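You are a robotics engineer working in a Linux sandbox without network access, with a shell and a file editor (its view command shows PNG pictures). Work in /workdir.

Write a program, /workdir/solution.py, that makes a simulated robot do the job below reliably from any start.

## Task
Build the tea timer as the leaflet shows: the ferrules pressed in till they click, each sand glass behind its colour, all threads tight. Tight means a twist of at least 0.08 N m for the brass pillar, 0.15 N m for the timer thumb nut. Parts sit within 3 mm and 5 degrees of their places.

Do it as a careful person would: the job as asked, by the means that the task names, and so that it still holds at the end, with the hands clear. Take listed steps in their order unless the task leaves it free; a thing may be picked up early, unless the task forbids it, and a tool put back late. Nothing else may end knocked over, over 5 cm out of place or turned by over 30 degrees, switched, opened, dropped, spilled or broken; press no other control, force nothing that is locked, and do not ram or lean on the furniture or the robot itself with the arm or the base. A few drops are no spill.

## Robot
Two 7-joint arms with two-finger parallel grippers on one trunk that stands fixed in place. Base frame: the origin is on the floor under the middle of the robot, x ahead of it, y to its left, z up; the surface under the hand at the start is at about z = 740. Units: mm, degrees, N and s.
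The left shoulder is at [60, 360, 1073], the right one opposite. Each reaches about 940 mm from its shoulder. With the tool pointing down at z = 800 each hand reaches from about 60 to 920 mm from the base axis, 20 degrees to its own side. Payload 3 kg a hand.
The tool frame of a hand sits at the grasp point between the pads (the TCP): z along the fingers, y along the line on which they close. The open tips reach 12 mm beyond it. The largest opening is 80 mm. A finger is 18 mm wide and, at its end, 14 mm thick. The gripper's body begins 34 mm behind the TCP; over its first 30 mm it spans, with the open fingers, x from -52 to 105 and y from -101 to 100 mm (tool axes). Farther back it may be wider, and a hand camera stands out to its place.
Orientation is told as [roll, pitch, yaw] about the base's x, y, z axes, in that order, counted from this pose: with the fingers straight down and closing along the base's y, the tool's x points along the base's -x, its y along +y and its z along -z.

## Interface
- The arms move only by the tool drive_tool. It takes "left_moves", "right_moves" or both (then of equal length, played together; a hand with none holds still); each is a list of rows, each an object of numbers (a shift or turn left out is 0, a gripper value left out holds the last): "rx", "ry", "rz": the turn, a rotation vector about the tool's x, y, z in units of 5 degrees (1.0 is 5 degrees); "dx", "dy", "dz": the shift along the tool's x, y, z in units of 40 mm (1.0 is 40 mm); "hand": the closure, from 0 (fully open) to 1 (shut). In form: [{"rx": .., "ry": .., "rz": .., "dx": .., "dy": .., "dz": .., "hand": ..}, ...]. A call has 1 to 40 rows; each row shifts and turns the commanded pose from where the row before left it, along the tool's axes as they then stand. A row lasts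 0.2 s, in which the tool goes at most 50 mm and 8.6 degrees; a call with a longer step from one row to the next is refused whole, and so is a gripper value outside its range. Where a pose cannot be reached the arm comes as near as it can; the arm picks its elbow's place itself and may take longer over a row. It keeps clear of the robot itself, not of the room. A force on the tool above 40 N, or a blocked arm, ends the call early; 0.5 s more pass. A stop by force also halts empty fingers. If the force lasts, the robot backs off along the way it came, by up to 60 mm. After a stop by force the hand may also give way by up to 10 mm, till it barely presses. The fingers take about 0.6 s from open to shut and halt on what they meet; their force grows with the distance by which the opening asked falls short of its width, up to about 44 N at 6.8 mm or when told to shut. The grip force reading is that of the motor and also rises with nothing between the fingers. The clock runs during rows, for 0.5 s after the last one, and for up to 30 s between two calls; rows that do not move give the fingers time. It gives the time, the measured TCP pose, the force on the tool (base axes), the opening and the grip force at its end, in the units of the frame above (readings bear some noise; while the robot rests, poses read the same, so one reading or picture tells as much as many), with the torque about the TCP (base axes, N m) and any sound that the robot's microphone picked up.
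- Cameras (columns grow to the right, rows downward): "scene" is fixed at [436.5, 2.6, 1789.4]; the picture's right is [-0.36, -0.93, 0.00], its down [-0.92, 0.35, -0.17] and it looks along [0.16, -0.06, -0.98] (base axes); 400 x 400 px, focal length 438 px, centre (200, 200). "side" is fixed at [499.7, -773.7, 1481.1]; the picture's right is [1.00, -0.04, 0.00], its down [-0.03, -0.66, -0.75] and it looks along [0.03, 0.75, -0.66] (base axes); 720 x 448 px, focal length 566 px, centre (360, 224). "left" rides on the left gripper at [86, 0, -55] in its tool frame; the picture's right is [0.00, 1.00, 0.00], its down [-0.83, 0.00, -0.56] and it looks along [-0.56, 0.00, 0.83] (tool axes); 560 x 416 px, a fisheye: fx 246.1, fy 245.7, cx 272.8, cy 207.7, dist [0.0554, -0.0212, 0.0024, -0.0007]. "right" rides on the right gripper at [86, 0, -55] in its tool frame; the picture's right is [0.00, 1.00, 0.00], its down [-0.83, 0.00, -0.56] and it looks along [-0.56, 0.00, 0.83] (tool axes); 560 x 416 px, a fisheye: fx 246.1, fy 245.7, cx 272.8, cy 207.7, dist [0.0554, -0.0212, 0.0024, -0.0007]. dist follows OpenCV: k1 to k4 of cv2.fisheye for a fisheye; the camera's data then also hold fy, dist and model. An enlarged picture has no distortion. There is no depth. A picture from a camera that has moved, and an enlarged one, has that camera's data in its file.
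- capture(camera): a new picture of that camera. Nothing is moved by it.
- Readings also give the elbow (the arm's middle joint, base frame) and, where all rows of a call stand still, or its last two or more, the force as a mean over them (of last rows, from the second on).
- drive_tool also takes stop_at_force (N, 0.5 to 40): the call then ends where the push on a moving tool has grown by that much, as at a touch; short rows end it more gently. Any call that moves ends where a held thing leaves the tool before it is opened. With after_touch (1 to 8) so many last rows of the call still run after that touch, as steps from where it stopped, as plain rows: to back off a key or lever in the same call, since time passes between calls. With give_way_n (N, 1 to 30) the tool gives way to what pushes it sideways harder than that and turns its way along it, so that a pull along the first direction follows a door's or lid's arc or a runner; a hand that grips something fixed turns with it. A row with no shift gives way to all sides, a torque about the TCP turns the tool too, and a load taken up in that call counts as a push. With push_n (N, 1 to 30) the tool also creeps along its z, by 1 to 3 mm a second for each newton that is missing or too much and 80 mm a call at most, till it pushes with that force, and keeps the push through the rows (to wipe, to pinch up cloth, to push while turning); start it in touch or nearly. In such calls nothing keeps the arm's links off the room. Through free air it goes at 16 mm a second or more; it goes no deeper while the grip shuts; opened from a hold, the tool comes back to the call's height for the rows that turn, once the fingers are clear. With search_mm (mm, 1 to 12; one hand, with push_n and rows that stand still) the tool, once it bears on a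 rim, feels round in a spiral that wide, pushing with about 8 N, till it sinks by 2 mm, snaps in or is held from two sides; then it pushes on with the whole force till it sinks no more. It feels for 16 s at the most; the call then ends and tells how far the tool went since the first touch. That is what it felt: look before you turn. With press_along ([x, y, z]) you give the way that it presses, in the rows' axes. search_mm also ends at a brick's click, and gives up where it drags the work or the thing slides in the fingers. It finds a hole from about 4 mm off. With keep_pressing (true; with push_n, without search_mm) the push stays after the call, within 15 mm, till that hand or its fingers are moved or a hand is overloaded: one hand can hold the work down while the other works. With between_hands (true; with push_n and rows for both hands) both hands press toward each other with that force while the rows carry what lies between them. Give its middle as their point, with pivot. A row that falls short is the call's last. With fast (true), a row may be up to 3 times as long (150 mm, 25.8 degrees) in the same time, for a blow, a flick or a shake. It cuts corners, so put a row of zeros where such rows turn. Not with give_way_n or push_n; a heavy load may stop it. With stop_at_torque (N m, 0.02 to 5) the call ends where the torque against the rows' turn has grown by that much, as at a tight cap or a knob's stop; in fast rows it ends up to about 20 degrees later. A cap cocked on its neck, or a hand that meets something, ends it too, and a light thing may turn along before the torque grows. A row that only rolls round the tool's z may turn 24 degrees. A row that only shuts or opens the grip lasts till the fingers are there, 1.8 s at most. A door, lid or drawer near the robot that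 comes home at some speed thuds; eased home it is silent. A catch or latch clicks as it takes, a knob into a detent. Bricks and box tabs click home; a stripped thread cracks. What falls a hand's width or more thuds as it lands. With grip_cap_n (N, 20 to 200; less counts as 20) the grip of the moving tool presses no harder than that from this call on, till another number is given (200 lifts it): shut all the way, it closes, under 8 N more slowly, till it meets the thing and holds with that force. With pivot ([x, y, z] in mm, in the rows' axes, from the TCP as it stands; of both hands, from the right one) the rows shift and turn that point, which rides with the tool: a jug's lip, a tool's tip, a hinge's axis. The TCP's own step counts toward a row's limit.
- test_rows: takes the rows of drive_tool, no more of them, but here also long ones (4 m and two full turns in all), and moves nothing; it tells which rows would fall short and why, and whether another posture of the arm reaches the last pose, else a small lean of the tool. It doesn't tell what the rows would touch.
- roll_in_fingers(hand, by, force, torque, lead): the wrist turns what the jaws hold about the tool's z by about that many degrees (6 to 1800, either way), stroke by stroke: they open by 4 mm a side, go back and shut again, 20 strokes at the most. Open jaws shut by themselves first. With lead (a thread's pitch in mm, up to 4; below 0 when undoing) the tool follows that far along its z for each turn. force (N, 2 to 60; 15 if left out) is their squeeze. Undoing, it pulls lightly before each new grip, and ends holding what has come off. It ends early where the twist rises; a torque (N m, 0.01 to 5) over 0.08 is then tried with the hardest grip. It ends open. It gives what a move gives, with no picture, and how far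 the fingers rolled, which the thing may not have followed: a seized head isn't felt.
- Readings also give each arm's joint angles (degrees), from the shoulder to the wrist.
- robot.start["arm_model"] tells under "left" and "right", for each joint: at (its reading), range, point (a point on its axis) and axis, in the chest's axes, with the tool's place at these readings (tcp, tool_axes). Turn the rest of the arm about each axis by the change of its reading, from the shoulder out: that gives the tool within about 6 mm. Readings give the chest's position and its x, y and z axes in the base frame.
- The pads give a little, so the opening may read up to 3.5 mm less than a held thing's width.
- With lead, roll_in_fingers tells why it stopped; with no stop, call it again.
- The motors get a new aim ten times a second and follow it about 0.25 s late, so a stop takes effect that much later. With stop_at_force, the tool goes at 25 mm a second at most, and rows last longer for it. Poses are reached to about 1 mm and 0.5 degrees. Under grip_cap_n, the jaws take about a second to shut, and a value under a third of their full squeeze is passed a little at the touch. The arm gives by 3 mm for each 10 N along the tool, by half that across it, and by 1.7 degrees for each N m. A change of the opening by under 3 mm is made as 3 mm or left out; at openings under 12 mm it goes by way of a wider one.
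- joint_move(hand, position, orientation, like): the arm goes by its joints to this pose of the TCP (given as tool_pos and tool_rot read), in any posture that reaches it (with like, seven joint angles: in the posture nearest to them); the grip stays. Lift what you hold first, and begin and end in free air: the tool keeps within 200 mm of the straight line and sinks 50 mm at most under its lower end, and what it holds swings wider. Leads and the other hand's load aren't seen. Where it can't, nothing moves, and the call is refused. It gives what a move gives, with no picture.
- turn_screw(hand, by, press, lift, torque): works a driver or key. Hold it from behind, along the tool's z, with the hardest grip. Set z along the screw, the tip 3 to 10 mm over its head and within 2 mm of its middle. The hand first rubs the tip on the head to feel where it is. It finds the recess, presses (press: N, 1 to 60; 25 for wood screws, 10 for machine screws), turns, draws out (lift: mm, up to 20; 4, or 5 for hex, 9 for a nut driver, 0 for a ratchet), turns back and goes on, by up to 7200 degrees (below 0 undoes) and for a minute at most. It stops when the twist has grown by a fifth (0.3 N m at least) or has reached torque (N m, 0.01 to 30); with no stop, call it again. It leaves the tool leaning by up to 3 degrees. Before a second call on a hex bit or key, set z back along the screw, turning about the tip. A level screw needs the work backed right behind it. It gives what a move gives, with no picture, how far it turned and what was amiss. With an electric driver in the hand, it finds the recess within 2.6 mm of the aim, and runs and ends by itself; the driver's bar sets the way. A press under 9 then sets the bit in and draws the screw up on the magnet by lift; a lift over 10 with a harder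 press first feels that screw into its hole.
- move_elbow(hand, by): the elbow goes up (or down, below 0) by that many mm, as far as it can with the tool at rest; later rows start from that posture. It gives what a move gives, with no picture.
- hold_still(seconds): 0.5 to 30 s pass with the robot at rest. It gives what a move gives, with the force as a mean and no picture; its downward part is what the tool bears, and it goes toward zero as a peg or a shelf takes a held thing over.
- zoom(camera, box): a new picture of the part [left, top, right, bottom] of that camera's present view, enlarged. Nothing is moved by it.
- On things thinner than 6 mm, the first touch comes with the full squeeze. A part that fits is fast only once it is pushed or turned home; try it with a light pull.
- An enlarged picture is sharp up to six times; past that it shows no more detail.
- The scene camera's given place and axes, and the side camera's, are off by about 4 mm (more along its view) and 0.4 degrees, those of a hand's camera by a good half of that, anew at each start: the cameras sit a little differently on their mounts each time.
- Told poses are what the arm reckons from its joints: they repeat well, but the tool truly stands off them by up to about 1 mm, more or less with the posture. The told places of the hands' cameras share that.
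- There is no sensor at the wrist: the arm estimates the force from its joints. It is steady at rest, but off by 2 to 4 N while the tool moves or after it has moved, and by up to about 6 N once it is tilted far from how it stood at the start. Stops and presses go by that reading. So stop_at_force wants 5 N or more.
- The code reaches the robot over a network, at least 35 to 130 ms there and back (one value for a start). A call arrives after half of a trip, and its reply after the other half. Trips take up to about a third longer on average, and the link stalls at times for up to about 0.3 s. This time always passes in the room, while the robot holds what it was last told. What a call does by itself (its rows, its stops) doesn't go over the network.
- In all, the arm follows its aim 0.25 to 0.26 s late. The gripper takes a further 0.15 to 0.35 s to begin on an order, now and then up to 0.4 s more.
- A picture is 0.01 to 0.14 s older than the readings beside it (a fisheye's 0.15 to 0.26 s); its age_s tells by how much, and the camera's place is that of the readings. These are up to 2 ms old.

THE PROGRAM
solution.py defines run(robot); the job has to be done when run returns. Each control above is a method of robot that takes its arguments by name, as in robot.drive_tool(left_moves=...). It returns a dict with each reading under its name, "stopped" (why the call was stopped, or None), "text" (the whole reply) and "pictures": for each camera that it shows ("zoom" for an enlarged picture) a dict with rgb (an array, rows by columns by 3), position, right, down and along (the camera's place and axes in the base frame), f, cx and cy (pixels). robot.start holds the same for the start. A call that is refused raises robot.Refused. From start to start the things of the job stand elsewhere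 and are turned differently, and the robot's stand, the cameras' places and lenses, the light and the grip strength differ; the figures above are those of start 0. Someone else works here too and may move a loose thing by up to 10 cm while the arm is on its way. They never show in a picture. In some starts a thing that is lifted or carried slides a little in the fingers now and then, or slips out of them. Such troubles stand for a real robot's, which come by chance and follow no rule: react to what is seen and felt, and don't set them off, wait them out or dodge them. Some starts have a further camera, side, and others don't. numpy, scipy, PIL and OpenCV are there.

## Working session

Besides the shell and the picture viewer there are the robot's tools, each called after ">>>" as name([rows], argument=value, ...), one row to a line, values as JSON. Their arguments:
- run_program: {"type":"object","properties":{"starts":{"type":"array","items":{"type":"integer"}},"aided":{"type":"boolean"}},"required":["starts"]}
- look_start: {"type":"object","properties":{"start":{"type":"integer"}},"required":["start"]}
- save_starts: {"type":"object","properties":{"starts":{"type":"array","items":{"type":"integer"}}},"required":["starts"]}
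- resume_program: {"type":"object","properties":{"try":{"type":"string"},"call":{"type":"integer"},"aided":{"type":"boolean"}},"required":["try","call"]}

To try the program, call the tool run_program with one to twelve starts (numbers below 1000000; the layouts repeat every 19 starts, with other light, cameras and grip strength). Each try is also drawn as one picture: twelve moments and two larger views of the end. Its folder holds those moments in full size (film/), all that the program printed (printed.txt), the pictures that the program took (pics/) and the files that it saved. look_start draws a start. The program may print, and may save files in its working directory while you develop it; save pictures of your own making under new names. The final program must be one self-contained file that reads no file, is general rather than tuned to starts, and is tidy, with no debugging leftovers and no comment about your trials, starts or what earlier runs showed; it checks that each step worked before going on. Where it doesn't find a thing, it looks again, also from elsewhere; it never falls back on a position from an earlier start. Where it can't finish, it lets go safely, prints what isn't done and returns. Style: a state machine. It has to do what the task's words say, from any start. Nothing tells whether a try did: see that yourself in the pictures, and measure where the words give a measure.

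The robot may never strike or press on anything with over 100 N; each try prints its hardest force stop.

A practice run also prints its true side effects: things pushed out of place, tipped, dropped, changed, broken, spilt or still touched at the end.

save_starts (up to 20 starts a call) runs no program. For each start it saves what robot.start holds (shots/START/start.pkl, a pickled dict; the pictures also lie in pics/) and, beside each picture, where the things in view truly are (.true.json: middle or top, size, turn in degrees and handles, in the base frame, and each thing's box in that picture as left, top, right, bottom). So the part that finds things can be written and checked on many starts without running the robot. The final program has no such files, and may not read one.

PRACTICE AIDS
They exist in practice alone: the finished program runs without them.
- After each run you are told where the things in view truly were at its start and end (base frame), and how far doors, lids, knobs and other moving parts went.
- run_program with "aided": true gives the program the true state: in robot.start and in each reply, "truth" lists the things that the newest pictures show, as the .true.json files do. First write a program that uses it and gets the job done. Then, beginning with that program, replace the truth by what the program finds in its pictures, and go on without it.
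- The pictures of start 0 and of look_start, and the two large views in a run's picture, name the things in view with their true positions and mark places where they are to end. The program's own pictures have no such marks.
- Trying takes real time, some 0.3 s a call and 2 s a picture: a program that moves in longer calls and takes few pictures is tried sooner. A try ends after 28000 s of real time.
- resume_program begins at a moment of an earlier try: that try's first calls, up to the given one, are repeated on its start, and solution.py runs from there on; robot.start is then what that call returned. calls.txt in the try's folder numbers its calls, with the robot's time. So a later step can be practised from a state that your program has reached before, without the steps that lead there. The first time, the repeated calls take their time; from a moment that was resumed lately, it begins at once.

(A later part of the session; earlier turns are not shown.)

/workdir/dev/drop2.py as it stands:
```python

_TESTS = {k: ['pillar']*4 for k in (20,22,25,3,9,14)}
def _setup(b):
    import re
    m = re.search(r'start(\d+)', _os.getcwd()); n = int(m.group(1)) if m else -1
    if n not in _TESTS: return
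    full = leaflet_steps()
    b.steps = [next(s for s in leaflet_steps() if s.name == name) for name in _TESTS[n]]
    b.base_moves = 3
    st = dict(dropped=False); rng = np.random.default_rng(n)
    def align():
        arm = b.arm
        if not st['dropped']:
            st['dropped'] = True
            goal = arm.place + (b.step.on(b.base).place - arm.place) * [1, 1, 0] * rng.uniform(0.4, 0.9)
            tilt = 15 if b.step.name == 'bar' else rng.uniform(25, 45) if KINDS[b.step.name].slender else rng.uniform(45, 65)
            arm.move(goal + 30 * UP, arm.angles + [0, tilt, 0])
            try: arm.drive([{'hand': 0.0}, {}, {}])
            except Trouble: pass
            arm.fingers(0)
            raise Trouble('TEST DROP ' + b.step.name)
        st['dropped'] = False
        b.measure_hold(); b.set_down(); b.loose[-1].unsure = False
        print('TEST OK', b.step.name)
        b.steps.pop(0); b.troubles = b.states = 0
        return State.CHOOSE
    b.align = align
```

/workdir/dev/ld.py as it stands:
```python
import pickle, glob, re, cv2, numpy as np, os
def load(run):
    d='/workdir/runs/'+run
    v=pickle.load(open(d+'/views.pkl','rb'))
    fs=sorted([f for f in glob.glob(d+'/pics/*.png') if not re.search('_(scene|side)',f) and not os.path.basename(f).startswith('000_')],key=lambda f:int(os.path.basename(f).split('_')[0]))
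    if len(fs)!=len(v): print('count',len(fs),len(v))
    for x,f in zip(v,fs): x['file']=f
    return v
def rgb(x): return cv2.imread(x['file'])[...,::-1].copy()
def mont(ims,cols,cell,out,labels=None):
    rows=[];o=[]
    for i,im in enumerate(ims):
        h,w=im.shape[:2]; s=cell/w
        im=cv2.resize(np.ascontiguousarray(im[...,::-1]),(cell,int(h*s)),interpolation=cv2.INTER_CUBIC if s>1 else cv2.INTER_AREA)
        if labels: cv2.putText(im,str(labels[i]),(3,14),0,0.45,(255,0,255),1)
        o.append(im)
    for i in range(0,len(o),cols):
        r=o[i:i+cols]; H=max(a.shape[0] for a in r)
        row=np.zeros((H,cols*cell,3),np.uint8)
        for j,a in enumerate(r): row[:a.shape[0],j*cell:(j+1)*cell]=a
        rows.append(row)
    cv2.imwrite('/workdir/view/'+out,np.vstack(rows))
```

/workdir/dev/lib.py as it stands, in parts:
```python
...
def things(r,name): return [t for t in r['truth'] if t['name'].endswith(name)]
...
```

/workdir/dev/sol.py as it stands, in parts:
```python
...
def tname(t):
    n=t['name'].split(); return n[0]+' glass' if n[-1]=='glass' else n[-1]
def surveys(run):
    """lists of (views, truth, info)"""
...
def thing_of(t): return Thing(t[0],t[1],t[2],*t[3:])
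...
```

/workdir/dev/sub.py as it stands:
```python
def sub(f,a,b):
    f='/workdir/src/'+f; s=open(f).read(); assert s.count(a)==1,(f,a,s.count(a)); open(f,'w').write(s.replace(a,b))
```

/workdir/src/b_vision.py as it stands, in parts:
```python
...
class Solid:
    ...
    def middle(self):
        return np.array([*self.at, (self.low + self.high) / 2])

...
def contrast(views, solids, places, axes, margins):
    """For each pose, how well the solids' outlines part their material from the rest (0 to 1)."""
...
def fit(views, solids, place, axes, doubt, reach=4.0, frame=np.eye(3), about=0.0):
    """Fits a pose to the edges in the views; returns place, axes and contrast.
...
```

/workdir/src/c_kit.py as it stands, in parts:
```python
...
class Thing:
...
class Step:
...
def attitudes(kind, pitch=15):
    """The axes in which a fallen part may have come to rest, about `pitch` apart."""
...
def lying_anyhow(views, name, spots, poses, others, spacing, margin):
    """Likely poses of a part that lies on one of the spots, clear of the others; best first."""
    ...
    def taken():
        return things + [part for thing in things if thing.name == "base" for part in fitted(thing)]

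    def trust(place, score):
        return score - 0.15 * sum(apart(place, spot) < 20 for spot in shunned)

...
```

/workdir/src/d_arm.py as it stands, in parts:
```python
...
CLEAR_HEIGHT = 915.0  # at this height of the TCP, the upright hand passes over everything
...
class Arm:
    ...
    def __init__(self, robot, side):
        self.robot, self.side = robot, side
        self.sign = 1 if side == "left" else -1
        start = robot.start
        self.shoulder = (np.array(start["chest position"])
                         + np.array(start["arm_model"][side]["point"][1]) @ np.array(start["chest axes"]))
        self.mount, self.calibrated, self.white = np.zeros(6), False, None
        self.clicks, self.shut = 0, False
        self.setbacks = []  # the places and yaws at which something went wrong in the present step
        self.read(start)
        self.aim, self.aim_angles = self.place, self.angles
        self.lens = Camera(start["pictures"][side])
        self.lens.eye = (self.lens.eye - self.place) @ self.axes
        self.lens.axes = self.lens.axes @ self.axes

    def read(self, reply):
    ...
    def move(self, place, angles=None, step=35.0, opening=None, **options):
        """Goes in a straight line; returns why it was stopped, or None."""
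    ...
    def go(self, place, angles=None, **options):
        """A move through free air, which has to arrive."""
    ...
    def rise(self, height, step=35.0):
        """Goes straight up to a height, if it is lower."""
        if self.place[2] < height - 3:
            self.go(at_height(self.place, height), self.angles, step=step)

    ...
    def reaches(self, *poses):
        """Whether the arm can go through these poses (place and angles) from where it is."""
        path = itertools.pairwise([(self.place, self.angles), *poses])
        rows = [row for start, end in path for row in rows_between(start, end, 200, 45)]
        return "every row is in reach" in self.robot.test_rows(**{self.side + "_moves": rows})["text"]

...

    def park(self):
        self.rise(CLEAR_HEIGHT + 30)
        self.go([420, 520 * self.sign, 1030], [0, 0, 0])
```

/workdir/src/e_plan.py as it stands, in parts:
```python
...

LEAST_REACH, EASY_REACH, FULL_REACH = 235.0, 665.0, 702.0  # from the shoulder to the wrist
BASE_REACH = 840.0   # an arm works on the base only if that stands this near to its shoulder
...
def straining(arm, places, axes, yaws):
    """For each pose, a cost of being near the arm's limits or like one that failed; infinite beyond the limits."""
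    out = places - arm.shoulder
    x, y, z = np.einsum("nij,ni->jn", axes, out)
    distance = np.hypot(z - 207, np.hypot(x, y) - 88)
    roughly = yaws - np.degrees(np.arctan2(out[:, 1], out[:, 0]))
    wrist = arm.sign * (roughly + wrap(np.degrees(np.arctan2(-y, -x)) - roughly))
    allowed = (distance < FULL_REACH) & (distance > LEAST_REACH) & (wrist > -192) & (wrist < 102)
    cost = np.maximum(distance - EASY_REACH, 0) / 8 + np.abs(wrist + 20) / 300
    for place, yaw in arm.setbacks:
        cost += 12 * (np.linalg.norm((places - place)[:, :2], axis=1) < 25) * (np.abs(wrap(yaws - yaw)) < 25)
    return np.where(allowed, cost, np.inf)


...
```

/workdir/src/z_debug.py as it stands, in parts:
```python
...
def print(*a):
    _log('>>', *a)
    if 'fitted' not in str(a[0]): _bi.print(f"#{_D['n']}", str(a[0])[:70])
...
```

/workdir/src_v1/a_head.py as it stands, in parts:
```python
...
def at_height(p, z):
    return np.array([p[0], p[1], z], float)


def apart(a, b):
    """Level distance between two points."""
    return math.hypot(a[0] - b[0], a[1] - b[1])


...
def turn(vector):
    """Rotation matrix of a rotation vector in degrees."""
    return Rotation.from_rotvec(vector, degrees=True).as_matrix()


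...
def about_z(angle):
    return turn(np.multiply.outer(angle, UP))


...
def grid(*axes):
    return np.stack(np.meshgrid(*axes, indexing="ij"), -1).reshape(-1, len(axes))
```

```bash
cd /workdir; cat > /tmp/ed.py <<'EOF'
exec(open('/workdir/dev/sub.py').read())
sub('d_arm.py', '''    def park(self):
        self.rise(CLEAR_HEIGHT + 30)
        self.go([420, 520 * self.sign, 1030], [0, 0, 0])
''', '''    def park(self):
        """Takes the hand aside; by its joints if the arm has wound itself up to their limits."""
        place, angles = [420, 520 * self.sign, 1030], [0, 0, 0]
        self.rise(CLEAR_HEIGHT)
        if self.place[2] < CLEAR_HEIGHT + 27:
            self.move(at_height(self.place, CLEAR_HEIGHT + 30), self.angles)
        if not self.reaches((np.array(place), np.array(angles))):
            self.read(self.robot.joint_move(hand=self.side, position=place, orientation=angles, like=self.posture))
        self.go(place, angles)
''')
sub('d_arm.py', '''        self.mount, self.calibrated, self.white = np.zeros(6), False, None
''', '''        self.posture = list(start[side + "_joint angles"])
        self.mount, self.calibrated, self.white = np.zeros(6), False, None
''')
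sub('e_plan.py', '''    distance = np.hypot(z - 207, np.hypot(x, y) - 88)
''', '''    along, across = z - 207, np.hypot(x, y) - 88  # from the shoulder to the wrist
    distance = np.hypot(along, across)
    spread = np.arccos(np.minimum((distance ** 2 + FOREARM ** 2 - UPPER_ARM ** 2) / (2 * FOREARM * distance), 1))
    bend = np.degrees(np.arctan2(across, along) - spread) - 12  # of the sixth joint, with the elbow up
''')
sub('e_plan.py', '''    cost = np.maximum(distance - EASY_REACH, 0) / 8 + np.abs(wrist + 20) / 300
''', '''    cost = np.maximum(distance - EASY_REACH, 0) / 8 + np.maximum(-22 - bend, 0) + np.abs(wrist + 20) / 300
''')
sub('e_plan.py', '''LEAST_REACH, EASY_REACH''', '''UPPER_ARM, FOREARM = 327.0, 393.0
LEAST_REACH, EASY_REACH''')
EOF
python /tmp/ed.py; src/mk.sh; cat dev/sv4.py; cat dev/sol.py; cat src/c_kit.py
```

```text
1841 ../solution.py
exec(open('/workdir/dev/sol.py').read())
for run in sys.argv[1:]:
  for views,T,xs in surveys(run):
    known=[thing_of(t) for t in xs[0]['things']]
    b=[t for t in known if t.name=='base']
    if not b: continue
    b=b[0]; nudges=grid([-3,0,3],[-3,0,3],[0.0])
    print(run,xs[0]['n'],xs[0]['step'],'known %.2f'%contrast(views,b.kind.solids,b.place+nudges,b.axes,(3.5,)).max(),'dots %.2f'%contrast(views,DOTS,b.place+nudges,b.axes,(3.5,)).max(),
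      'each',np.array([contrast([v],DOTS,b.place+nudges,b.axes,(3.5,)).max() for v in views]),[(p[:2].round(),round(s,2)) for p,a,s in laid_out(views,'base')[:2]])
import sys, glob
sys.path.insert(0,'/workdir/dev')
from ld import *
for _f in sorted(glob.glob('/workdir/src/[a-f]_*.py')): exec(compile(open(_f).read(),_f,'exec'))
np.set_printoptions(precision=2, suppress=True, linewidth=200)
def view_of(x):
    return View(dict(x['pic'],rgb=rgb(x)),x['white'],x['hand']).remount(x['mount'])
def overlay(im,v,solids,place,axes,col=(0,255,255)):
    for s in solids:
        p,o,c=s.outline(((v.eye-place)@axes)[None]); p=p[c]@axes.T+place
        sh=v.pixels(p)[2]
        for u,k in zip(v.project(p),sh): cv2.circle(im,(int(u[0]),int(u[1])),3,col if k else (255,0,0),-1)
    return im
import json
def tname(t):
    n=t['name'].split(); return n[0]+' glass' if n[-1]=='glass' else n[-1]
def surveys(run):
    """lists of (views, truth, info)"""
    V=load(run); d='/workdir/runs/'+run
    sc=sorted([f for f in glob.glob(d+'/pics/*_scene.png') if not os.path.basename(f).startswith('000_')],key=lambda f:int(os.path.basename(f).split('_')[0]))
    S=[x for x in V if x['caller']=='survey']
    for k,f in enumerate(sc):
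        xs=S[6*k:6*k+6]
        if len(xs)<6: break
        j=json.load(open(f[:-4]+'.json')); j['rgb']=cv2.imread(f)[...,::-1].copy()
        T={(t['name'],tuple(t['centre'])):t for x in xs for t in x['truth']}
        yield [View(j)]+[view_of(x) for x in xs], list(T.values()), xs
def thing_of(t): return Thing(t[0],t[1],t[2],*t[3:])
def examines(run):
    X=[x for x in load(run) if x['state']=='examine']
    for i in range(0,len(X)-3,4):
        xs=X[i:i+4]; g=thing_of(xs[0]['stray'])
        T=[t for x in xs for t in x['truth'] if tname(t)==g.name]
        yield xs[-1]['n'],[view_of(x) for x in xs],g,[thing_of(t) for t in xs[0]['things']],min(T,key=lambda t:apart(t['centre'],g.middle),default=None)


# ---------------------------------------------------------------- the kit

def ring(radius, step=30.0):
    return radius * about_z(np.arange(0, 360, step))[:, :, 0]


def surface(size, low, high, at=(0.0, 0.0)):
    """Points on an upright cylinder (size = radius) or on the top of a box (half sides)."""
    if np.isscalar(size):
        levels = np.linspace(low, high, 2 + int(high - low) // 12)
        points = (ring(size) + np.multiply.outer(levels, UP)[:, None]).reshape(-1, 3)
    else:
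        points = grid(*[np.linspace(-s, s, 2 + int(s / 5.5)) for s in size], [high])
    return points + [*at, 0.0]


@dataclass
class Kind:
    solids: list            # how it looks as it is laid out
    points: np.ndarray      # the room that it takes
    count: int = 1
    rest: float = TABLE     # the height of its origin as it is laid out
    period: float = 0.0     # the turn after which it looks the same; 0 if it is round
    grip: float = 0.0       # the height above its foot at which it is held; 0 if it is not a part
    width: float = 0.0      # its width there
    squeeze: float = 200.0  # the most that the fingers may press it with
    whole: list = None      # how it looks in the open, if that differs
    held: list = None       # how it looks in the hand, if that differs
    sunk: list = None       # how it looks in its slot, if that differs
    core: np.ndarray = None  # points that lie well inside its material
    bore: tuple = None      # the height of its hollow end, the hollow's radius and the rim's
    stand: str = None       # what it is laid out on, if not on the table
    likely: float = 0.42    # the least contrast at which it counts as seen from above

    def __post_init__(self):
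        self.whole = self.whole or self.solids
        self.held = self.held or self.whole
        self.sunk = self.sunk or self.solids
        self.height = self.points[:, 2].max()
        self.slender = self.height > 50
        self.range = max(30, self.height / 2)  # how far from where it is thought to be a stray one is sought


def sand_glass(colour):
    cap = Solid(colour, 9.8, 69.8, 88.7)
    return Kind([cap], surface(10, 0, 90), rest=746, grip=82, width=19.6, squeeze=20, stand="holder",
                whole=[cap, Solid(colour, 9.8, 1.3, 20.2)],
                held=[cap, Solid(colour, 9.8, 1.3, 20.2, edges="low sides")],
                core=grid([0.0], [0.0], [7, 14, 76, 83]))


SLOT_LINE = 6.0
DOTS = [Solid(colour, 9, 22, 22, (u, -25))
        for colour, u in (("green", -37), ("yellow", 0), ("red", 37))]
DOT_PLACES = np.array([dot.middle for dot in DOTS])
STUDS = np.array([[-78, SLOT_LINE, 0.0], [78, SLOT_LINE, 0.0]])
NUT_SKIRT = Solid("brass", 7.5, 0.3, 3, edges="low")

# In the order in which they are looked for: the plainest first.
KINDS = {
    "base": Kind(DOTS + [Solid("slate", (98, 40), 1, 22)],
                 np.vstack([surface((98, 40), 0, 22)] + [surface(3, 22, 32, s[:2]) for s in STUDS]),
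                 period=360, likely=0.33),
    "bar": Kind([Solid("walnut", (94.6, 18), 1, 14)], surface((95, 18), 0, 15),
                period=180, grip=13, width=35.8, core=grid([-86, -45, 45, 86], [-8.0, 8.0], [7.5])),
    "pillar": Kind([Solid("brass", 6.55, 20, 60, edges="sides"),
                    Solid("brass", 9, 0.5, 12, edges="low"),
                    Solid("brass", 9, 76, 82, edges="high"),
                    Solid("brass", 8.5, 75, 81, edges="sides"),
                    Solid("brass", 2.85, 92, 107, edges="high sides")],
                   np.vstack([surface(9, 0, 82), surface(3, 82, 108)]),
                   count=2, rest=750, grip=81, width=17.5, stand="board", likely=0.4,
                   core=grid([0.0], [0.0], [6, 22, 60, 78])),
    "ferrule": Kind([Solid("brass", 13, 0, 18, edges="low high"),
                     Solid("brass", 12.6, 1, 17, edges="sides")],
                    surface(13.5, 0, 18), count=3, grip=20.5, width=26,
                    sunk=[Solid("brass", 13, 0, 18, edges="high"),
                          Solid("brass", 12.6, 8, 17, edges="sides")],
                    core=surface(7, 9, 9)[:12:3], bore=(18, 10.5, 12)),
    "green glass": sand_glass("green"),
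    "red glass": sand_glass("red"),
    "yellow glass": sand_glass("yellow"),
    "nut": Kind([Solid("brass", 10.7, 5, 16.2)], surface(11, 0, 17), count=2, grip=16, width=21.2,
                whole=[Solid("brass", 10.7, 5, 16.2), NUT_SKIRT],
                held=[Solid("brass", 10.7, 5, 16.2, edges="high"), NUT_SKIRT],
                core=surface(6, 10, 10)[:12:3], bore=(0, 2.6, 5.8)),
    "board": Kind([Solid("beech", (70, 35), 0, 10)], surface((70, 35), 0, 14), period=180, likely=0.3),
    "holder": Kind([Solid("beech", (85, 30), 0, 24)], surface((85, 30), 0, 24), period=180, likely=0.3),
    "leaflet": Kind([Solid("paper", (164, 210), 0, 0.5)],
                    grid(np.arange(-164, 165, 14.0), np.arange(-230, 231, 14.0), [8.0]), rest=873, likely=0.25),
}
LEAFLET_LEAN = 54.0


@dataclass(eq=False)
class Thing:
    name: str
    place: np.ndarray
    axes: np.ndarray
    unsure: bool = False    # it may lie anyhow, and wants a look from all round
    examined: bool = False  # its pose comes from such a look

    @property
    def kind(self):
        return KINDS[self.name]

    @property
    def yaw(self):
        return heading(self.axes[:, 0])

    @property
    def lean(self):
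        return math.degrees(math.acos(np.clip(self.axes[2, 2], -1, 1)))

    @property
    def fallen(self):
        return bool(self.kind.grip) and not self.kind.period and self.lean > 20

    @property
    def middle(self):
        return self.to_room(self.kind.height / 2 * UP)

    def to_room(self, points):
        return points @ self.axes.T + self.place

    def points(self):
        return self.to_room(self.kind.points)

    def turned_over(self):
        """The same thing with its ends swapped, and its thickest piece where it was."""
        span = 2 * self.kind.whole[0].middle[2] if self.kind.bore else self.kind.height
        return Thing(self.name, self.to_room(span * UP), self.axes * [-1, 1, -1])

    def contains(self, points):
        """Which of the points lie in it, or too near it to be the middle of another part."""
        local, body = (points - self.place) @ self.axes, self.kind.solids[-1]
        if np.isscalar(body.size):
            inside = np.hypot(local[:, 0], local[:, 1]) < self.kind.width / 2 + 4
            return inside & (local[:, 2] > -4) & (local[:, 2] < self.kind.height + (4 if self.fallen else 14))
        inside = (np.abs(local[:, :2]) < body.size).all(1)
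        high = np.where(points[:, 2] > TABLE + 40, 50, 20) if self.name == "leaflet" else body.high
        return inside & (local[:, 2] > -20) & (local[:, 2] < high)


@dataclass(eq=False)
class Step:
    """One part to be fitted. The heights are those of the part's foot."""
    name: str
    along: float         # its slot's place along the base
    entry: float         # where it meets the rim or the stud's tip
    landed: float        # where it rests once it has been put in
    home: float          # where it ends
    torque: float = 0.0  # the twist that it is screwed to
    done: bool = False

    def on(self, base, height=None):
        slot = base.to_room(np.array([self.along, SLOT_LINE, 0.0]))
        return Thing(self.name, at_height(slot, self.home if height is None else height), base.axes)


def leaflet_steps():
    ends = STUDS[:, 0]
    return ([Step("pillar", u, 772, 766, 762, torque=0.16) for u in ends]
            + [Step("ferrule", dot.at[0], 762, 756.5, 755) for dot in DOTS]
            + [Step(dot.material + " glass", dot.at[0], 773, 759, 759) for dot in DOTS]
            + [Step("bar", 0, 870, 844, 844)]
            + [Step("nut", u, 870, 865, 859, torque=0.25) for u in ends])


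# ---------------------------------------------------------------- finding things

def laid_out(views, name):
    """Likely poses of things of one kind that stand as they were laid out, best first."""
    kind = KINDS[name]
    if name == "leaflet":
        spots = grid(np.arange(760, 1150, 10.0), np.arange(-400, 400, 20.0), [kind.rest])
        poses = about_z(np.arange(-32, 33, 4.0)) @ turn([0, -LEAFLET_LEAN, 0])
        return search(views, kind.solids, spots, poses, 1, 0, margin=10)
    pitch = 7.0 if kind.period == 180 else 3.5
    spots = grid(*[np.arange(low, high, pitch) for low, high in WORK_AREA.T], [kind.rest])
    poses = about_z(np.arange(0, kind.period or 1, 6.0))
    if kind.period:
        found = search(views, kind.solids, spots, poses, 3, 70, margin=5.0)
    else:
        found = search(views, kind.solids, spots, poses, kind.count + 6, 18)
    doubt = [5, 5, 0, 0, 0, 4 if kind.period else 0]
    return [fit(views, kind.solids, place, axes, doubt, 6)[:2] + (score,) for place, axes, score in found]


def attitudes(kind, pitch=15):
    """The axes in which a fallen part may have come to rest, about `pitch` apart."""
    if kind.period:
        leans = [(lean, 30) for lean in range(-40, 41, 10)]
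    else:
        leans = [(lean, 1 + int(525 / pitch * math.sin(math.radians(lean)))) for lean in range(0, 181, pitch)]
    return np.concatenate([about_z(np.arange(count) * (kind.period or 360) / count) @ turn([0, lean, 0])
                           for lean, count in leans])


def vacant(points, name, others):
    """Which of the points can be the middle of such a part. The bar alone may lie across other parts."""
    free = np.ones(len(points), bool)
    for thing in others:
        if name != "bar" or not thing.kind.grip:
            free &= ~thing.contains(points)
    return free


def lying_anyhow(views, name, spots, poses, others, spacing, margin):
    """Likely poses of a part that lies on one of the spots, clear of the others; best first."""
    kind, key = KINDS[name], KINDS[name].whole[0]
    spots = np.vstack([some[likeness(views, key.material, some, 2) > 0.55]
                       for some in np.array_split(spots, 1 + len(spots) // 50000)])
    spots = spots[vacant(spots, name, others)]
    places, axes = [np.zeros((0, 3))], [np.zeros((0, 3, 3))]
    for pose in poses:
        tried = spots - pose @ key.middle
        tried = tried[tried[:, 2] + (kind.points @ pose[2]).min() > TABLE - 6]
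        tried = tried[likeness(views, key.material, tried[:, None] + kind.core @ pose.T, 2).mean(1) > 0.6]
        places.append(tried)
        axes.append(np.broadcast_to(pose, (len(tried), 3, 3)))
    places, axes = np.concatenate(places), np.concatenate(axes)
    some = np.random.default_rng(0).permutation(len(places))[:12000]
    return best_poses(views, kind.whole, places[some], axes[some], 8, spacing, margin)


def stand_under(name, things):
    """The board or the holder, from the row of parts on it, if they all still stand there; as `laid_out` gives it."""
    row = np.array([thing.place for thing in things if thing.kind.stand == name and not thing.examined])
    if len(row) < sum(kind.count for kind in KINDS.values() if kind.stand == name):
        return []
    span = max((a - b for a, b in itertools.combinations(row, 2)), key=np.linalg.norm)
    return [(at_height(row.mean(0), TABLE), about_z(heading(span)), 1.0)] if np.linalg.norm(span) < 125 else []


def find_things(views, wanted, known, fitted, shunned):
    """Up to wanted[name] things of each kind, at the places of the `known` ones if they are still there.

    `fitted(base)` gives the parts that are on the base; `shunned` are spots at which nothing was found.
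    """
    things = []

    def missing(name):
        return wanted[name] > sum(thing.name == name for thing in things)

    def taken():
        return things + [part for thing in things if thing.name == "base" for part in fitted(thing)]

    def trust(place, score):
        return score - 0.15 * sum(apart(place, spot) < 20 for spot in shunned)

    def free(name, place):
        rivals = [t for t in taken() if t.name != KINDS[name].stand and t.kind.stand != name]
        return all(np.linalg.norm((t.points() - place)[:, :2], axis=1).min() > 14 for t in rivals)

    nudges = grid([-3, 0, 3], [-3, 0, 3], [0.0])
    for thing in known:
        if missing(thing.name) and thing.name != "leaflet":
            score = contrast(views, thing.kind.solids, thing.place + nudges, thing.axes, (3.5,)).max()
            if thing.unsure or score > thing.kind.likely:
                things.append(thing)
    for name, kind in KINDS.items():
        if missing(name):
            stand = name in ("board", "holder") and stand_under(name, things)
            for place, axes, score in stand or laid_out(views, name):
                if missing(name) and trust(place, score) > kind.likely and free(name, place):
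                    things.append(Thing(name, place, axes))
    things += [thing for thing in known if missing(thing.name) and not thing.kind.grip and thing.name != "base"]
    for thing in things:
        if known and thing not in known and thing.kind.grip and not thing.kind.period:
            stands = [t for t in things if t.name == thing.kind.stand]
            thing.unsure = not any(stand.contains(thing.place[None] - 3 * UP) for stand in stands)
    for name, kind in KINDS.items():
        if kind.grip and missing(name):
            pitch = 7.0 if kind.period else 5.0
            spots = grid(*[np.arange(low, high, pitch) for low, high in WORK_AREA.T], np.arange(747, 885, pitch))
            poses = np.eye(3)[None] if kind.bore else attitudes(kind)
            found = lying_anyhow(views, name, spots, poses, taken(), 25, 4.0)
            place, axes, score = max(found, key=lambda f: trust(f[0], f[2]), default=(UP, None, 0))
            if trust(place, score) > 0.15:
                things.append(Thing(name, place, axes, unsure=True))
    return things


def base_seen(view, guess):
    """The base as the view shows it near `guess`, by its dots; or None."""
    place, axes, score = max((fit([view], DOTS, guess.place, guess.axes, [5, 5, 0, 0, 0, 3], reach)
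                              for reach in (3, 9)), key=lambda result: result[2])
    return Thing("base", place, axes) if score > 0.35 else None


def glasses_seen(view, base):
    """Whether the view shows the glasses' caps where they are if the base has not been moved."""
    caps = [contrast([view], step.on(base).kind.solids, step.on(base).place[None], base.axes, (3.0,))[0]
            for step in leaflet_steps() if step.name.endswith("glass")]
    return sorted(caps)[1] > 0.2


def standing_seen(view, guess):
    """The loose part as the view shows it near `guess`; or None."""
    kind, turns = guess.kind, bool(guess.kind.period)
    if guess.examined:
        place, axes, score = fit([view], kind.whole, guess.place, guess.axes, [1, 1, 0.5, 0, 0, turns], 3)
        return Thing(guess.name, place, axes, examined=True) if score > 0.25 else None
    steps = np.arange(-16, 17, 2.0)
    poses = about_z(np.arange(-8, 9, 2.0) if turns else np.zeros(1)) @ guess.axes
    for place, axes, _ in search([view], kind.solids, guess.place + grid(steps, steps, [0.0]), poses, 1, 0, 2.0):
        place, axes, score = fit([view], kind.solids, place, axes, [3, 3, 0.7, 0, 0, 2 * turns], 3)
        if score > 0.4:
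            return Thing(guess.name, place, axes)
    return None


def held_seen(view, guess):
    """The part in the hand as its camera shows it; or None. One view tells depth badly, so it may only slide down."""
    kind, tool = guess.kind, view.hand[1]
    doubt = [0.8, 0.6, 1.5, 0.5, 2, 0.5 * bool(kind.period)]
    fits = [fit([view], kind.held, guess.place - slide * UP, guess.axes, doubt, 3, tool, kind.grip)
            for slide in (0, 4, 8, 12)]
    place, axes, score = max(fits, key=lambda result: result[2] + 0.2 * (result is fits[0]))
    return Thing(guess.name, place, axes) if score > 0.3 else None


def sunk_seen(views, step, base):
    """The part in the step's slot, at the height at which the views show it; or None."""
    kind = KINDS[step.name]
    doubt = [0.4, 0.4, 4, 0.5, 0.5, 0.3 * bool(kind.period)]
    place, axes, score = max((fit(views, kind.sunk, step.on(base, height).place, base.axes, doubt, 3)
                              for height in np.arange(step.home, step.entry + 4, 4.0)),
                             key=lambda result: result[2])
    return Thing(step.name, place, axes) if score > 0.35 else None


def hollow_end(views, thing):
    """Above 0 if the views show the part's hollow at the end where it should be; below 0 if at the other.

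    Brass that mirrors brass looks redder than the rim round it.
    """
    height, radius, rim = thing.kind.bore
    hollow = np.vstack([ring(radius * share, 10) for share in (0.25, 0.5, 0.75)])
    evidence = 0.0
    for view, end in itertools.product(views, (0.0, thing.kind.height)):
        facing = unit(view.eye - thing.to_room(end * UP)) @ thing.axes[:, 2] * (1 if end else -1)
        inner, outer = (thing.to_room(points + end * UP) for points in (hollow, ring(rim, 10)))
        if facing > 0.3 and likeness([view], "brass", outer).mean() > 0.5:
            inner, outer = (view.tones_at(points)[:, 2] for points in (inner, outer))
            redder = np.clip(np.percentile(inner, 80) - np.median(outer), 0, 0.16) - 0.08
            evidence += facing * redder * (1 if end == height else -1)
    return evidence


def sand_end(views, thing):
    """Above 0 if the views show a glass's sand, which is tinted like its caps, next to its foot."""
    evidence = 0.0
    for view in views:
        if abs(unit(view.eye - thing.middle) @ thing.axes[:, 2]) < 0.5:
            cap, low, high = (np.median(view.tones_at(thing.to_room(surface(2, z - 2, z + 2))), 0)[1:]
                              for z in (10, 27, 63))
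            evidence += (low - high) @ unit(cap - high)
    return evidence


def upside_down(views, thing):
    """Whether a fitted outline has the part's ends mixed up."""
    if thing.name == "pillar":
        return False
    evidence = hollow_end(views, thing) if thing.kind.bore else sand_end(views, thing) if thing.kind.slender else 0
    return evidence < 0 if evidence else thing.lean > 90


def examine_views(views, guess, others):
    """The part that close views from all round show near `guess`, in whatever pose; or None."""
    def fitted(name, place, axes, reach):
        kind = KINDS[name]
        doubt = [3, 3, 3, 10, 10, 5 * bool(kind.period)]
        place, axes, score = fit(views, kind.whole, place, axes, doubt, reach, axes, kind.height / 2)
        thing = Thing(name, place, axes)
        return score * vacant(thing.middle[None], name, others)[0], thing

    steps = np.arange(-guess.kind.range, guess.kind.range + 1, 3.0)
    spots, fits = guess.middle + grid(steps, steps, steps), []
    for name in [name for name, kind in KINDS.items() if kind.bore] if guess.kind.bore else [guess.name]:
        found = lying_anyhow(views, name, spots, attitudes(KINDS[name]), others, 3, 2.5)
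        fits += [fitted(name, place, axes, 5) for place, axes, _ in found + [(guess.place, guess.axes, 0)]]
    best = max(fits, key=lambda result: result[0])[1]
    if best.kind.bore:  # a stubby part looks much the same in many attitudes
        fits += [fitted(best.name, best.middle - best.kind.height / 2 * axes[:, 2], axes, 3)
                 for axes in attitudes(best.kind, 45)]
    score, best = max(fits, key=lambda result: result[0])
    if score < (0.25 if guess.kind.slender else 0.35):
        return None
    if upside_down(views, best):
        over = best.turned_over()
        other_score, over = fitted(over.name, over.place, over.axes, 2)
        best = over if other_score > score - 0.12 else best
    middle = best.middle
    if not best.kind.period:
        best.axes = turn(best.lean * (best.lean > 5) * unit(np.cross(UP, best.axes[:, 2]) + 1e-9))
    best.place = middle - best.kind.height / 2 * best.axes[:, 2]
    clearance = best.points()[:, 2].min() - TABLE
    best.place[2] -= clearance * (clearance < 3)
    best.examined = True
    return best


def calibrate(views, base):
    """Finds a hand camera's mounting error from views of the base's dots.

    Returns the mount, the base and the remaining error in mm.
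    """
    marks = []
    for view in views:
        place, axes, _ = fit([view], DOTS, base.place, base.axes, [6, 6, 0, 0, 0, 4], 9)
        for dot in DOTS:
            spot, _, score = fit([view], [dot], place, axes, [3, 3, 0, 0, 0, 0], 2)
            if score > 0.4:
                marks.append((view, dot.middle, view.project(spot + axes @ dot.middle)))

    def moved(x):
        return Thing("base", base.place + [x[6], x[7], 0], about_z(x[8]) @ base.axes)

    def errors(x):
        result, shifted = [], moved(x)
        for view, local, pixel in marks:
            spot = shifted.to_room(local)
            miss = view.remount(x[:6]).project(spot) - pixel
            result += list(miss * np.linalg.norm(spot - view.eye) / view.f)
        return np.r_[result, x[:3] * 0.12, x[3:6] * 1.2]

    if len(marks) < 2 * len(views):
        return None, base, math.inf
    x = least_squares(errors, np.zeros(9), loss="soft_l1", f_scale=0.3).x
    return x[:6], moved(x), math.sqrt(np.mean(errors(x)[:-6] ** 2))
```

```bash
cd /workdir; cat > dev/sv5.py <<'EOF'
exec(open('/workdir/dev/sol.py').read())
import time
for run in sys.argv[1:]:
  seen=set()
  for views,T,xs in surveys(run):
    known=[thing_of(t) for t in xs[0]['things']]
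    lying=[t for t in T if tname(t)=='pillar' and t['tilt']>40]
    if not lying or not known: continue
    t=lying[0]; key=tuple(np.round(np.array(t['centre'])/10))
    if key in seen: continue
    seen.add(key)
    others=[k for k in known if not (k.name=='pillar' and k.unsure)]
    kind=KINDS['pillar']; t0=time.time()
    spots = grid(*[np.arange(low, high, 5.0) for low, high in WORK_AREA.T], np.arange(747, 885, 5.0))
    found = lying_anyhow(views, 'pillar', spots, attitudes(kind), others, 25, 4.0)
    dt=time.time()-t0
    c=np.array(t['centre'],float)
    best=max((contrast(views,kind.whole,(c-54*a[:,2])[None],a,(4.0,))[0],h) for h in range(0,360,5) for a in [about_z(float(h))@turn([0,t['tilt'],0])])
    out=[]
    for p,a,s in found:
        th=Thing('pillar',p,a); f=fit(views,kind.whole,p,a,[3,3,3,8,8,0],4,a,54)
        out.append(f"({th.middle[0]:.0f},{th.middle[1]:.0f},{th.middle[2]:.0f} l{th.lean:.0f} {s:.2f}/{f[2]:.2f}{' OK' if apart(th.middle,c)<45 else ''})")
    print(run,xs[0]['n'],'true',t['centre'],t['tilt'],'sc %.2f'%best[0],'%.0fs'%dt,' '.join(out[:6]))
EOF
for r in 20 22 25 9; do python dev/sv5.py 025_start$r > /tmp/sv5_$r.txt 2>&1 & done; wait; cat /tmp/sv5_*.txt; sed -n 95,248p src/b_vision.py
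```

```text
025_start20 96 true [666.0, -46.0, 749.0] 90 sc 0.53 5s (668,-45,747 l90 0.51/0.48 OK) (773,-318,804 l30 0.49/0.38) (647,-55,747 l90 0.47/0.43 OK) (787,-322,785 l150 0.44/0.30) (762,-312,815 l150 0.42/0.23) (793,-325,777 l90 0.41/0.29)
025_start20 221 true [423.0, 27.0, 749.0] 90 sc 0.58 7s (425,24,747 l90 0.63/0.47 OK) (421,23,758 l105 0.55/0.43 OK) (417,12,775 l120 0.55/0.32 OK) (420,6,762 l90 0.53/0.36 OK) (416,22,778 l105 0.43/0.26 OK) (412,52,791 l15 0.40/0.21 OK)
025_start20 323 true [439.0, -7.0, 749.0] 90 sc 0.56 5s (437,-8,747 l90 0.56/0.46 OK) (776,-329,789 l30 0.46/0.36) (493,-298,799 l30 0.46/0.39) (428,-27,752 l90 0.46/0.32 OK) (761,-308,793 l165 0.41/0.22) (754,-301,785 l150 0.40/0.20)
025_start20 443 true [725.0, -150.0, 749.0] 90 sc 0.60 2s (722,-153,747 l90 0.58/0.51 OK) (703,-167,747 l90 0.49/0.48 OK) (728,-152,747 l90 0.46/0.36 OK) (723,-145,758 l105 0.40/0.28 OK) (730,51,814 l30 0.39/0.26) (700,-164,753 l105 0.32/0.24 OK)
025_start20 490 true [548.0, 37.0, 749.0] 90 sc 0.62 2s (549,36,747 l90 0.61/0.53 OK) (531,14,747 l90 0.53/0.45 OK) (546,34,747 l90 0.49/0.33 OK) (712,45,840 l150 0.44/0.28) (535,24,753 l105 0.44/0.26 OK) (522,13,796 l15 0.31/0.24 OK)
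025_start22 96 true [700.0, 3.0, 749.0] 90 sc 0.58 4s (702,5,747 l90 0.57/0.50 OK) (708,5,747 l90 0.54/0.36 OK) (727,10,747 l90 0.45/0.35 OK) (733,15,747 l90 0.37/0.28 OK) (718,12,753 l105 0.37/0.27 OK) (571,286,782 l45 0.35/0.21)
025_start22 220 true [710.0, -91.0, 749.0] 90 sc 0.57 3s (711,-91,747 l90 0.58/0.49 OK) (694,-104,747 l90 0.45/0.35 OK) (692,-101,753 l105 0.29/0.19 OK) (696,-103,753 l105 0.29/0.22 OK) (672,94,852 l45 0.26/0.14) (717,127,802 l135 0.24/0.11)
025_start22 409 true [522.0, 205.0, 749.0] 90 sc 0.54 4s (512,-354,789 l30 0.63/0.39) (510,-346,809 l30 0.58/0.35) (515,-354,785 l150 0.51/0.14) (522,204,747 l90 0.48/0.47 OK) (522,202,765 l120 0.45/0.31 OK) (518,181,747 l90 0.42/0.39 OK)
025_start22 559 true [371.0, 197.0, 749.0] 90 sc 0.43 3s (508,-343,809 l30 0.52/0.20) (353,183,747 l90 0.43/0.22 OK) (522,-347,785 l150 0.41/0.29) (371,194,752 l90 0.39/0.26 OK) (358,181,753 l105 0.34/0.19 OK) (354,183,758 l105 0.30/0.19 OK)
025_start25 96 true [810.0, -174.0, 749.0] 90 sc 0.49 4s (800,-325,791 l0 0.50/0.41) (820,-327,792 l135 0.48/0.29) (798,-323,804 l30 0.46/0.37) (788,-185,753 l105 0.46/0.27 OK) (808,-177,747 l90 0.45/0.39 OK) (812,-178,747 l90 0.45/0.38 OK)
025_start25 352 true [906.0, -314.0, 749.0] 90 sc 0.56 3s (903,-316,753 l105 0.55/0.45 OK) (908,-313,747 l90 0.52/0.44 OK) (893,-293,752 l90 0.49/0.36 OK) (902,-302,747 l90 0.45/0.31 OK) (720,111,809 l30 0.43/0.30) (705,94,840 l150 0.38/0.21)
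025_start9 97 true [509.0, 47.0, 759.0] 108 sc 0.67 4s (508,47,758 l105 0.61/0.47 OK) (487,43,766 l75 0.55/0.43 OK) (773,-112,793 l165 0.40/0.25) (792,-123,796 l15 0.38/0.25) (659,267,782 l45 0.33/0.19) (487,43,763 l105 0.32/0.20 OK)
025_start9 224 true [358.0, -107.0, 749.0] 90 sc 0.61 4s (357,-107,747 l90 0.47/0.48 OK) (348,-83,752 l90 0.40/0.36 OK) (660,259,774 l60 0.29/0.16) (773,-112,793 l165 0.29/0.18) (763,-108,794 l30 0.26/0.17) (724,95,832 l135 0.25/0.13)
025_start9 323 true [438.0, -39.0, 758.0] 107 sc 0.48 4s (725,94,840 l150 0.43/0.22) (773,-112,793 l165 0.38/0.23) (431,-22,761 l75 0.36/0.24 OK) (792,-123,791 l15 0.35/0.21) (434,-36,765 l120 0.35/0.27 OK) (428,-21,772 l90 0.34/0.28 OK)
025_start9 458 true [292.0, -302.0, 9.0] 90 sc 0.00 3s (725,94,840 l150 0.44/0.21) (773,-112,793 l165 0.35/0.17) (712,84,857 l45 0.34/0.18) (669,276,765 l120 0.34/0.16) (663,255,782 l45 0.31/0.19) (792,-123,791 l15 0.31/0.22)
    def table_tone(self):
        spots = grid(np.arange(350, 820, 10.0), np.arange(-450, 450, 10.0), [TABLE])
        row, column, shown = self.pixels(spots)
        return np.median(self.tones[row[shown], column[shown]], axis=0)

    def sample(self, material, points):
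        if material not in self.maps:
            gain = 1.6 if overexposed(self.white) else 1.0
            rules = BLEACHED if overexposed(self.white) and self.white[1] < 0.02 else MATERIALS
            tones = (self.tones - self.white) * [1.0, gain, gain]
            self.maps[material] = rules[material](*np.moveaxis(tones, -1, 0))
        row, column, shown = self.pixels(points)
        return self.maps[material][row, column], shown


# ---------------------------------------------------------------- shapes

@dataclass
class Solid:
    """An upright cylinder (size = radius) or box (size = half sides) in a thing's frame."""
    material: str
    size: object
    low: float
    high: float
    at: tuple = (0.0, 0.0)
    edges: str = "low high sides"

    @property
    def middle(self):
        return np.array([*self.at, (self.low + self.high) / 2])

    def outline(self, eye):
        """Points of the silhouette from each eye, their outward directions, and which count."""
        eye = eye - [*self.at, 0.0]
        if np.isscalar(self.size):
            normal = about_z(np.arange(0, 360, 15.0))[:, :, 0]
            ring = self.size * normal
        else:
            steps = np.linspace(-0.85, 0.85, 6)
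            ring = np.array([p for s in (1, -1) for t in steps for p in ((s, t, 0), (t, s, 0))])
            normal = np.trunc(ring)
            ring = ring * [*self.size, 0.0]
        faces_eye = eye @ normal.T > (ring * normal).sum(1)
        points, outward, counts = [], [], []
        for name, z, sign in (("low", self.low, -1), ("high", self.high, 1)):
            if name in self.edges:
                points.append(np.broadcast_to(ring + z * UP, faces_eye.shape + (3,)))
                sight = unit(points[-1] - eye[:, None])
                across = unit(np.cross(sight, np.cross(UP, normal)))
                side = np.sign((across * (normal + sign * UP)).sum(-1, keepdims=True))
                outward.append(across * side)
                counts.append(faces_eye != (sign * (eye[:, 2:] - z) > 0))
        if np.isscalar(self.size) and self.high > self.low and "sides" in self.edges:
            distance = np.hypot(eye[:, 0], eye[:, 1])
            spread = np.arccos(np.minimum(self.size / distance, 1.0))
            heights = np.linspace(self.low, self.high, 2 + min(int(self.high - self.low) // 4, 8))
            for sign in (1, -1):
                angle = np.arctan2(eye[:, 1], eye[:, 0]) + sign * spread
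                radial = np.stack([np.cos(angle), np.sin(angle), 0 * angle], -1)[:, None]
                points.append(self.size * radial + heights[:, None] * UP)
                outward.append(np.broadcast_to(radial, points[-1].shape))
                counts.append(np.broadcast_to((distance > self.size)[:, None], points[-1].shape[:2]))
        return (np.concatenate(points, 1) + [*self.at, 0.0], np.concatenate(outward, 1),
                np.concatenate(counts, 1))


def contrast(views, solids, places, axes, margins):
    """For each pose, how well the solids' outlines part their material from the rest (0 to 1)."""
    axes = np.broadcast_to(axes, (len(places), 3, 3))
    total, seen, due = np.zeros((3, len(places)))
    for view in views:
        eye = np.einsum("nij,ni->nj", axes, view.eye - places)
        weight = view.f[0] / np.linalg.norm(eye, axis=1)
        most = 0
        for solid in solids:
            points, outward, counts = solid.outline(eye)
            points = points @ axes.transpose(0, 2, 1) + places[:, None]
            outward = outward @ axes.transpose(0, 2, 1)
            for margin in margins:
                inner, shown = view.sample(solid.material, points - margin * outward)
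                outer, also = view.sample(solid.material, points + margin * outward)
                used = counts & shown & also
                total += weight * ((inner - outer) * used).sum(1)
                seen += weight * used.sum(1)
                most = most + counts.sum(1)
        due = np.maximum(due, weight * most)
    return total / (np.maximum(seen, 0.6 * min(len(views), 2.2) * due) + 1e-9)


def edge_offsets(view, solid, place, axes, reach):
    """Outline points of a posed solid, their outward directions, how far out the
    picture's edge lies within `reach`, and how clear that edge is."""
    points, outward, counts = solid.outline(((view.eye - place) @ axes)[None])
    points, outward = points[counts] @ axes.T + place, outward[counts] @ axes.T
    pixel = np.linalg.norm(place + axes[:, 2] * solid.high - view.eye) / view.f[0]
    steps = np.linspace(-1, 1, 41) * max(reach, 3 * pixel)
    values, shown = view.sample(solid.material, points[:, None] + steps[:, None] * outward[:, None])
    drop = -np.gradient(gaussian_filter1d(values, 2.0, axis=1), axis=1)
    peak = np.argmax(drop * (1 - 0.3 * np.linspace(-1, 1, 41) ** 2), axis=1)
    near = np.maximum(drop, 0) * (np.abs(np.arange(41) - peak[:, None]) <= 6)
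    clear = near.sum(1) * shown.all(1) * (np.abs(peak - 20) < 18)
    return points, outward, near @ steps / (near.sum(1) + 1e-9), clear / max(0.3, pixel)


def fit(views, solids, place, axes, doubt, reach=4.0, frame=np.eye(3), about=0.0):
    """Fits a pose to the edges in the views; returns place, axes and contrast.

    `doubt` holds the likely errors of the given pose, along and about the axes of
    `frame`; turns are about the point of its axis at height `about`.
    """
    scale = np.kron(np.eye(2), frame) * np.r_[doubt[:3], np.radians(doubt[3:])]
    state = np.zeros(6)
    for reach in np.geomspace(reach, 0.8, 6):
        middle = place + about * axes[:, 2]
        found = [edge_offsets(v, s, place, axes, reach) for v in views for s in solids]
        points, outward, offset, clear = (np.concatenate(part) for part in zip(*found))
        slope = np.c_[outward, np.cross(points - middle, outward)] @ scale
        step = np.zeros(6)
        for _ in range(4):
            weight = clear ** 2 / (1 + ((offset - slope @ step) / (0.35 * reach)) ** 2) ** 2
            step = np.linalg.solve((slope.T * weight) @ slope + np.eye(6),
                                   (slope.T * weight) @ offset - state)
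        state += step
        move = scale @ step
        axes = turn(np.degrees(move[3:])) @ axes
        place = middle + move[:3] - about * axes[:, 2]
    margin = max(0.8, 1.5 * min(np.linalg.norm(place - v.eye) / v.f[0] for v in views))
    return place, axes, contrast(views, solids, place[None], axes, (margin,))[0]


def likeness(views, material, points, least_views=1):
    """For each point, the share of the views showing it in which it looks like the material."""
    values, shown = zip(*(view.sample(material, points) for view in views))
    return (np.array(values) * shown).sum(0) / np.maximum(np.sum(shown, 0), least_views)


def best_poses(views, solids, places, axes, most, spacing, margin):
    """Those of the given poses that match the views best and lie apart; best first."""
    scores = np.concatenate([[]] + [contrast(views, solids, places[i:i + 2000], axes[i:i + 2000], (margin,))
                                    for i in range(0, len(places), 2000)])
    found = []
    while len(found) < most and len(scores) and scores.max() > 0.1:
        best = np.argmax(scores)
        found.append((places[best], axes[best], scores[best]))
        scores = scores * (np.linalg.norm(places - places[best], axis=1) > spacing)
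    return found


def search(views, solids, spots, poses, most, spacing, margin=3.5):
    """The best places among `spots`, each tried in all of `poses`; best first."""
    inside = poses @ solids[0].middle
    spots = spots[likeness(views, solids[0].material, spots + inside[0] * UP) > 0.4]
    places = (spots[:, None] - inside * [1, 1, 0]).reshape(-1, 3)
    return best_poses(views, solids, places, np.tile(poses, (len(spots), 1, 1)), most, spacing, margin)
```

```bash
cd /workdir; cat > /tmp/ed.py <<'EOF'
exec(open('/workdir/dev/sub.py').read())
sub('c_kit.py', '''            found = lying_anyhow(views, name, spots, poses, taken(), 25, 4.0)
            place, axes, score = max(found, key=lambda f: trust(f[0], f[2]), default=(UP, None, 0))
            if trust(place, score) > 0.15:
                things.append(Thing(name, place, axes, unsure=True))
''', '''            found = {Thing(name, place, axes, unsure=True): score
                     for place, axes, score in lying_anyhow(views, name, spots, poses, taken(), 25, 4.0)}
            likely = [thing for thing, score in found.items() if trust(thing.middle, score) > 0.15]
            if likely:  # a long part rather lies low than stays propped up
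                things.append(max(likely, key=lambda t: trust(t.middle, found[t]) - 0.004 * kind.slender * t.middle[2]))
''')
EOF
python /tmp/ed.py; src/mk.sh ../dev/drop2.py; awk 'length>120' src/[a-f]_*.py; sed -n 1,94p src/b_vision.py
```

```text
1869 ../solution.py


# ---------------------------------------------------------------- pictures

def ramp(x, low, high):
    return np.clip((x - low) / (high - low), 0.0, 1.0)


# How much a pixel looks like a material, from its log lightness, yellowness
# and redness against the table's.
MATERIALS = {
    "brass": lambda l, y, r: ramp(y, 0.15, 0.5) * ramp(r, -0.3, -0.1),
    "yellow": lambda l, y, r: ramp(y, 0.1, 0.5) * ramp(r, -0.3, -0.1),
    "green": lambda l, y, r: ramp(-r, 0.12, 0.35),
    "red": lambda l, y, r: ramp(r - 0.5 * np.maximum(y, 0), 0.15, 0.45),
    "walnut": lambda l, y, r: ramp(r, 0.05, 0.2) * ramp(-y, -0.5, -0.3) * ramp(-l, 0.1, 0.4),
    "beech": lambda l, y, r: ramp(y, 0.04, 0.15) * ramp(r, 0.02, 0.1) * ramp(l, -0.8, -0.55),
    "paper": lambda l, y, r: ramp(-y, 0.0, 0.1),
    "slate": lambda l, y, r: ramp(-y, 0.02, 0.12) * ramp(-l, 0.05, 0.3),
}
# Where a picture is so overexposed that the table is plain white, even walnut is only a pale tint.
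BLEACHED = MATERIALS | {
    "walnut": lambda l, y, r: ramp(y, 0.06, 0.18) * ramp(-y, -0.8, -0.55) * ramp(r, -0.15, -0.05),
}


def overexposed(white):
    return white is not None and white[0] > math.log(255)


class Camera:
    """A pinhole or fisheye camera, from a picture's data."""

    def __init__(self, picture):
        self.f = np.array([picture["f"], picture.get("fy", picture["f"])], float)
        self.centre = np.array([picture["cx"], picture["cy"]], float)
        self.dist = picture["dist"] if picture.get("model") == "fisheye" else None
        self.size = np.array(picture["rgb"].shape[1::-1])
        self.eye = np.array(picture["position"], float)
        self.axes = np.array([picture[k] for k in ("right", "down", "along")], float)

    def project(self, points):
        local = (points - self.eye) @ self.axes.T
        across, depth = local[..., :2], local[..., 2:]
        if self.dist is None:
            return self.centre + self.f * across / np.maximum(depth, 1e-3)
        radius = np.linalg.norm(across, axis=-1, keepdims=True) + 1e-9
        angle = np.arctan2(radius, depth)
        bent = angle * np.polyval([*self.dist[::-1], 1.0], angle ** 2)
        return self.centre + self.f * across * bent / radius


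class View(Camera):
    """A picture in which points of the room can be looked up.

    `white` is the table's tone in this camera; `hand` is the TCP, the tool's axes
    and the opening, for a camera that rides on a hand.
    """

    def __init__(self, picture, white=None, hand=None):
        super().__init__(picture)
        self.hand, self.maps, self.told = hand, {}, (self.eye, self.axes)
        rgb = cv2.GaussianBlur(picture["rgb"].astype(np.float32), (0, 0), 0.7)
        red, green, blue = np.moveaxis(np.log(rgb + 10), -1, 0)
        self.tones = np.stack([green, green - blue, red - green], -1)
        self.white = self.table_tone() if white is None else white

    def remount(self, mount):
        """Corrects the camera's told place by a shift and a turn in the tool's axes."""
        tool = self.hand[1]
        self.eye = self.told[0] + tool @ mount[:3]
        self.axes = self.told[1] @ turn(tool @ mount[3:]).T
        return self

    def pixels(self, points):
        """Row and column of each point, and whether the picture can show it."""
        u = self.project(points)
        shown = ((u >= 0) & (u < self.size)).all(-1)
        if self.dist is not None:
            shown &= np.linalg.norm((u - self.centre) / self.f, axis=-1) < 1.1
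        if self.hand is not None:
            tcp, tool, gap = self.hand
            eye, local = (self.eye - tcp) @ tool, (points - tcp) @ tool
            share = (eye[0] - 9) / np.maximum(eye[0] - local[..., 0], 1e-3)
            y = np.abs(eye[1] + share * (local[..., 1] - eye[1]))
            z = eye[2] + share * (local[..., 2] - eye[2])
            finger = (z < 14) & (y > 0.42 * gap - 1) & (y < gap / 2 + 32)
            shown &= (share > 1) | ~(finger | (z < -28))
        u = np.clip(u, 0, self.size - 1).astype(int)
        return u[..., 1], u[..., 0], shown

    def tones_at(self, points):
        return self.tones[self.pixels(points)[:2]]
```

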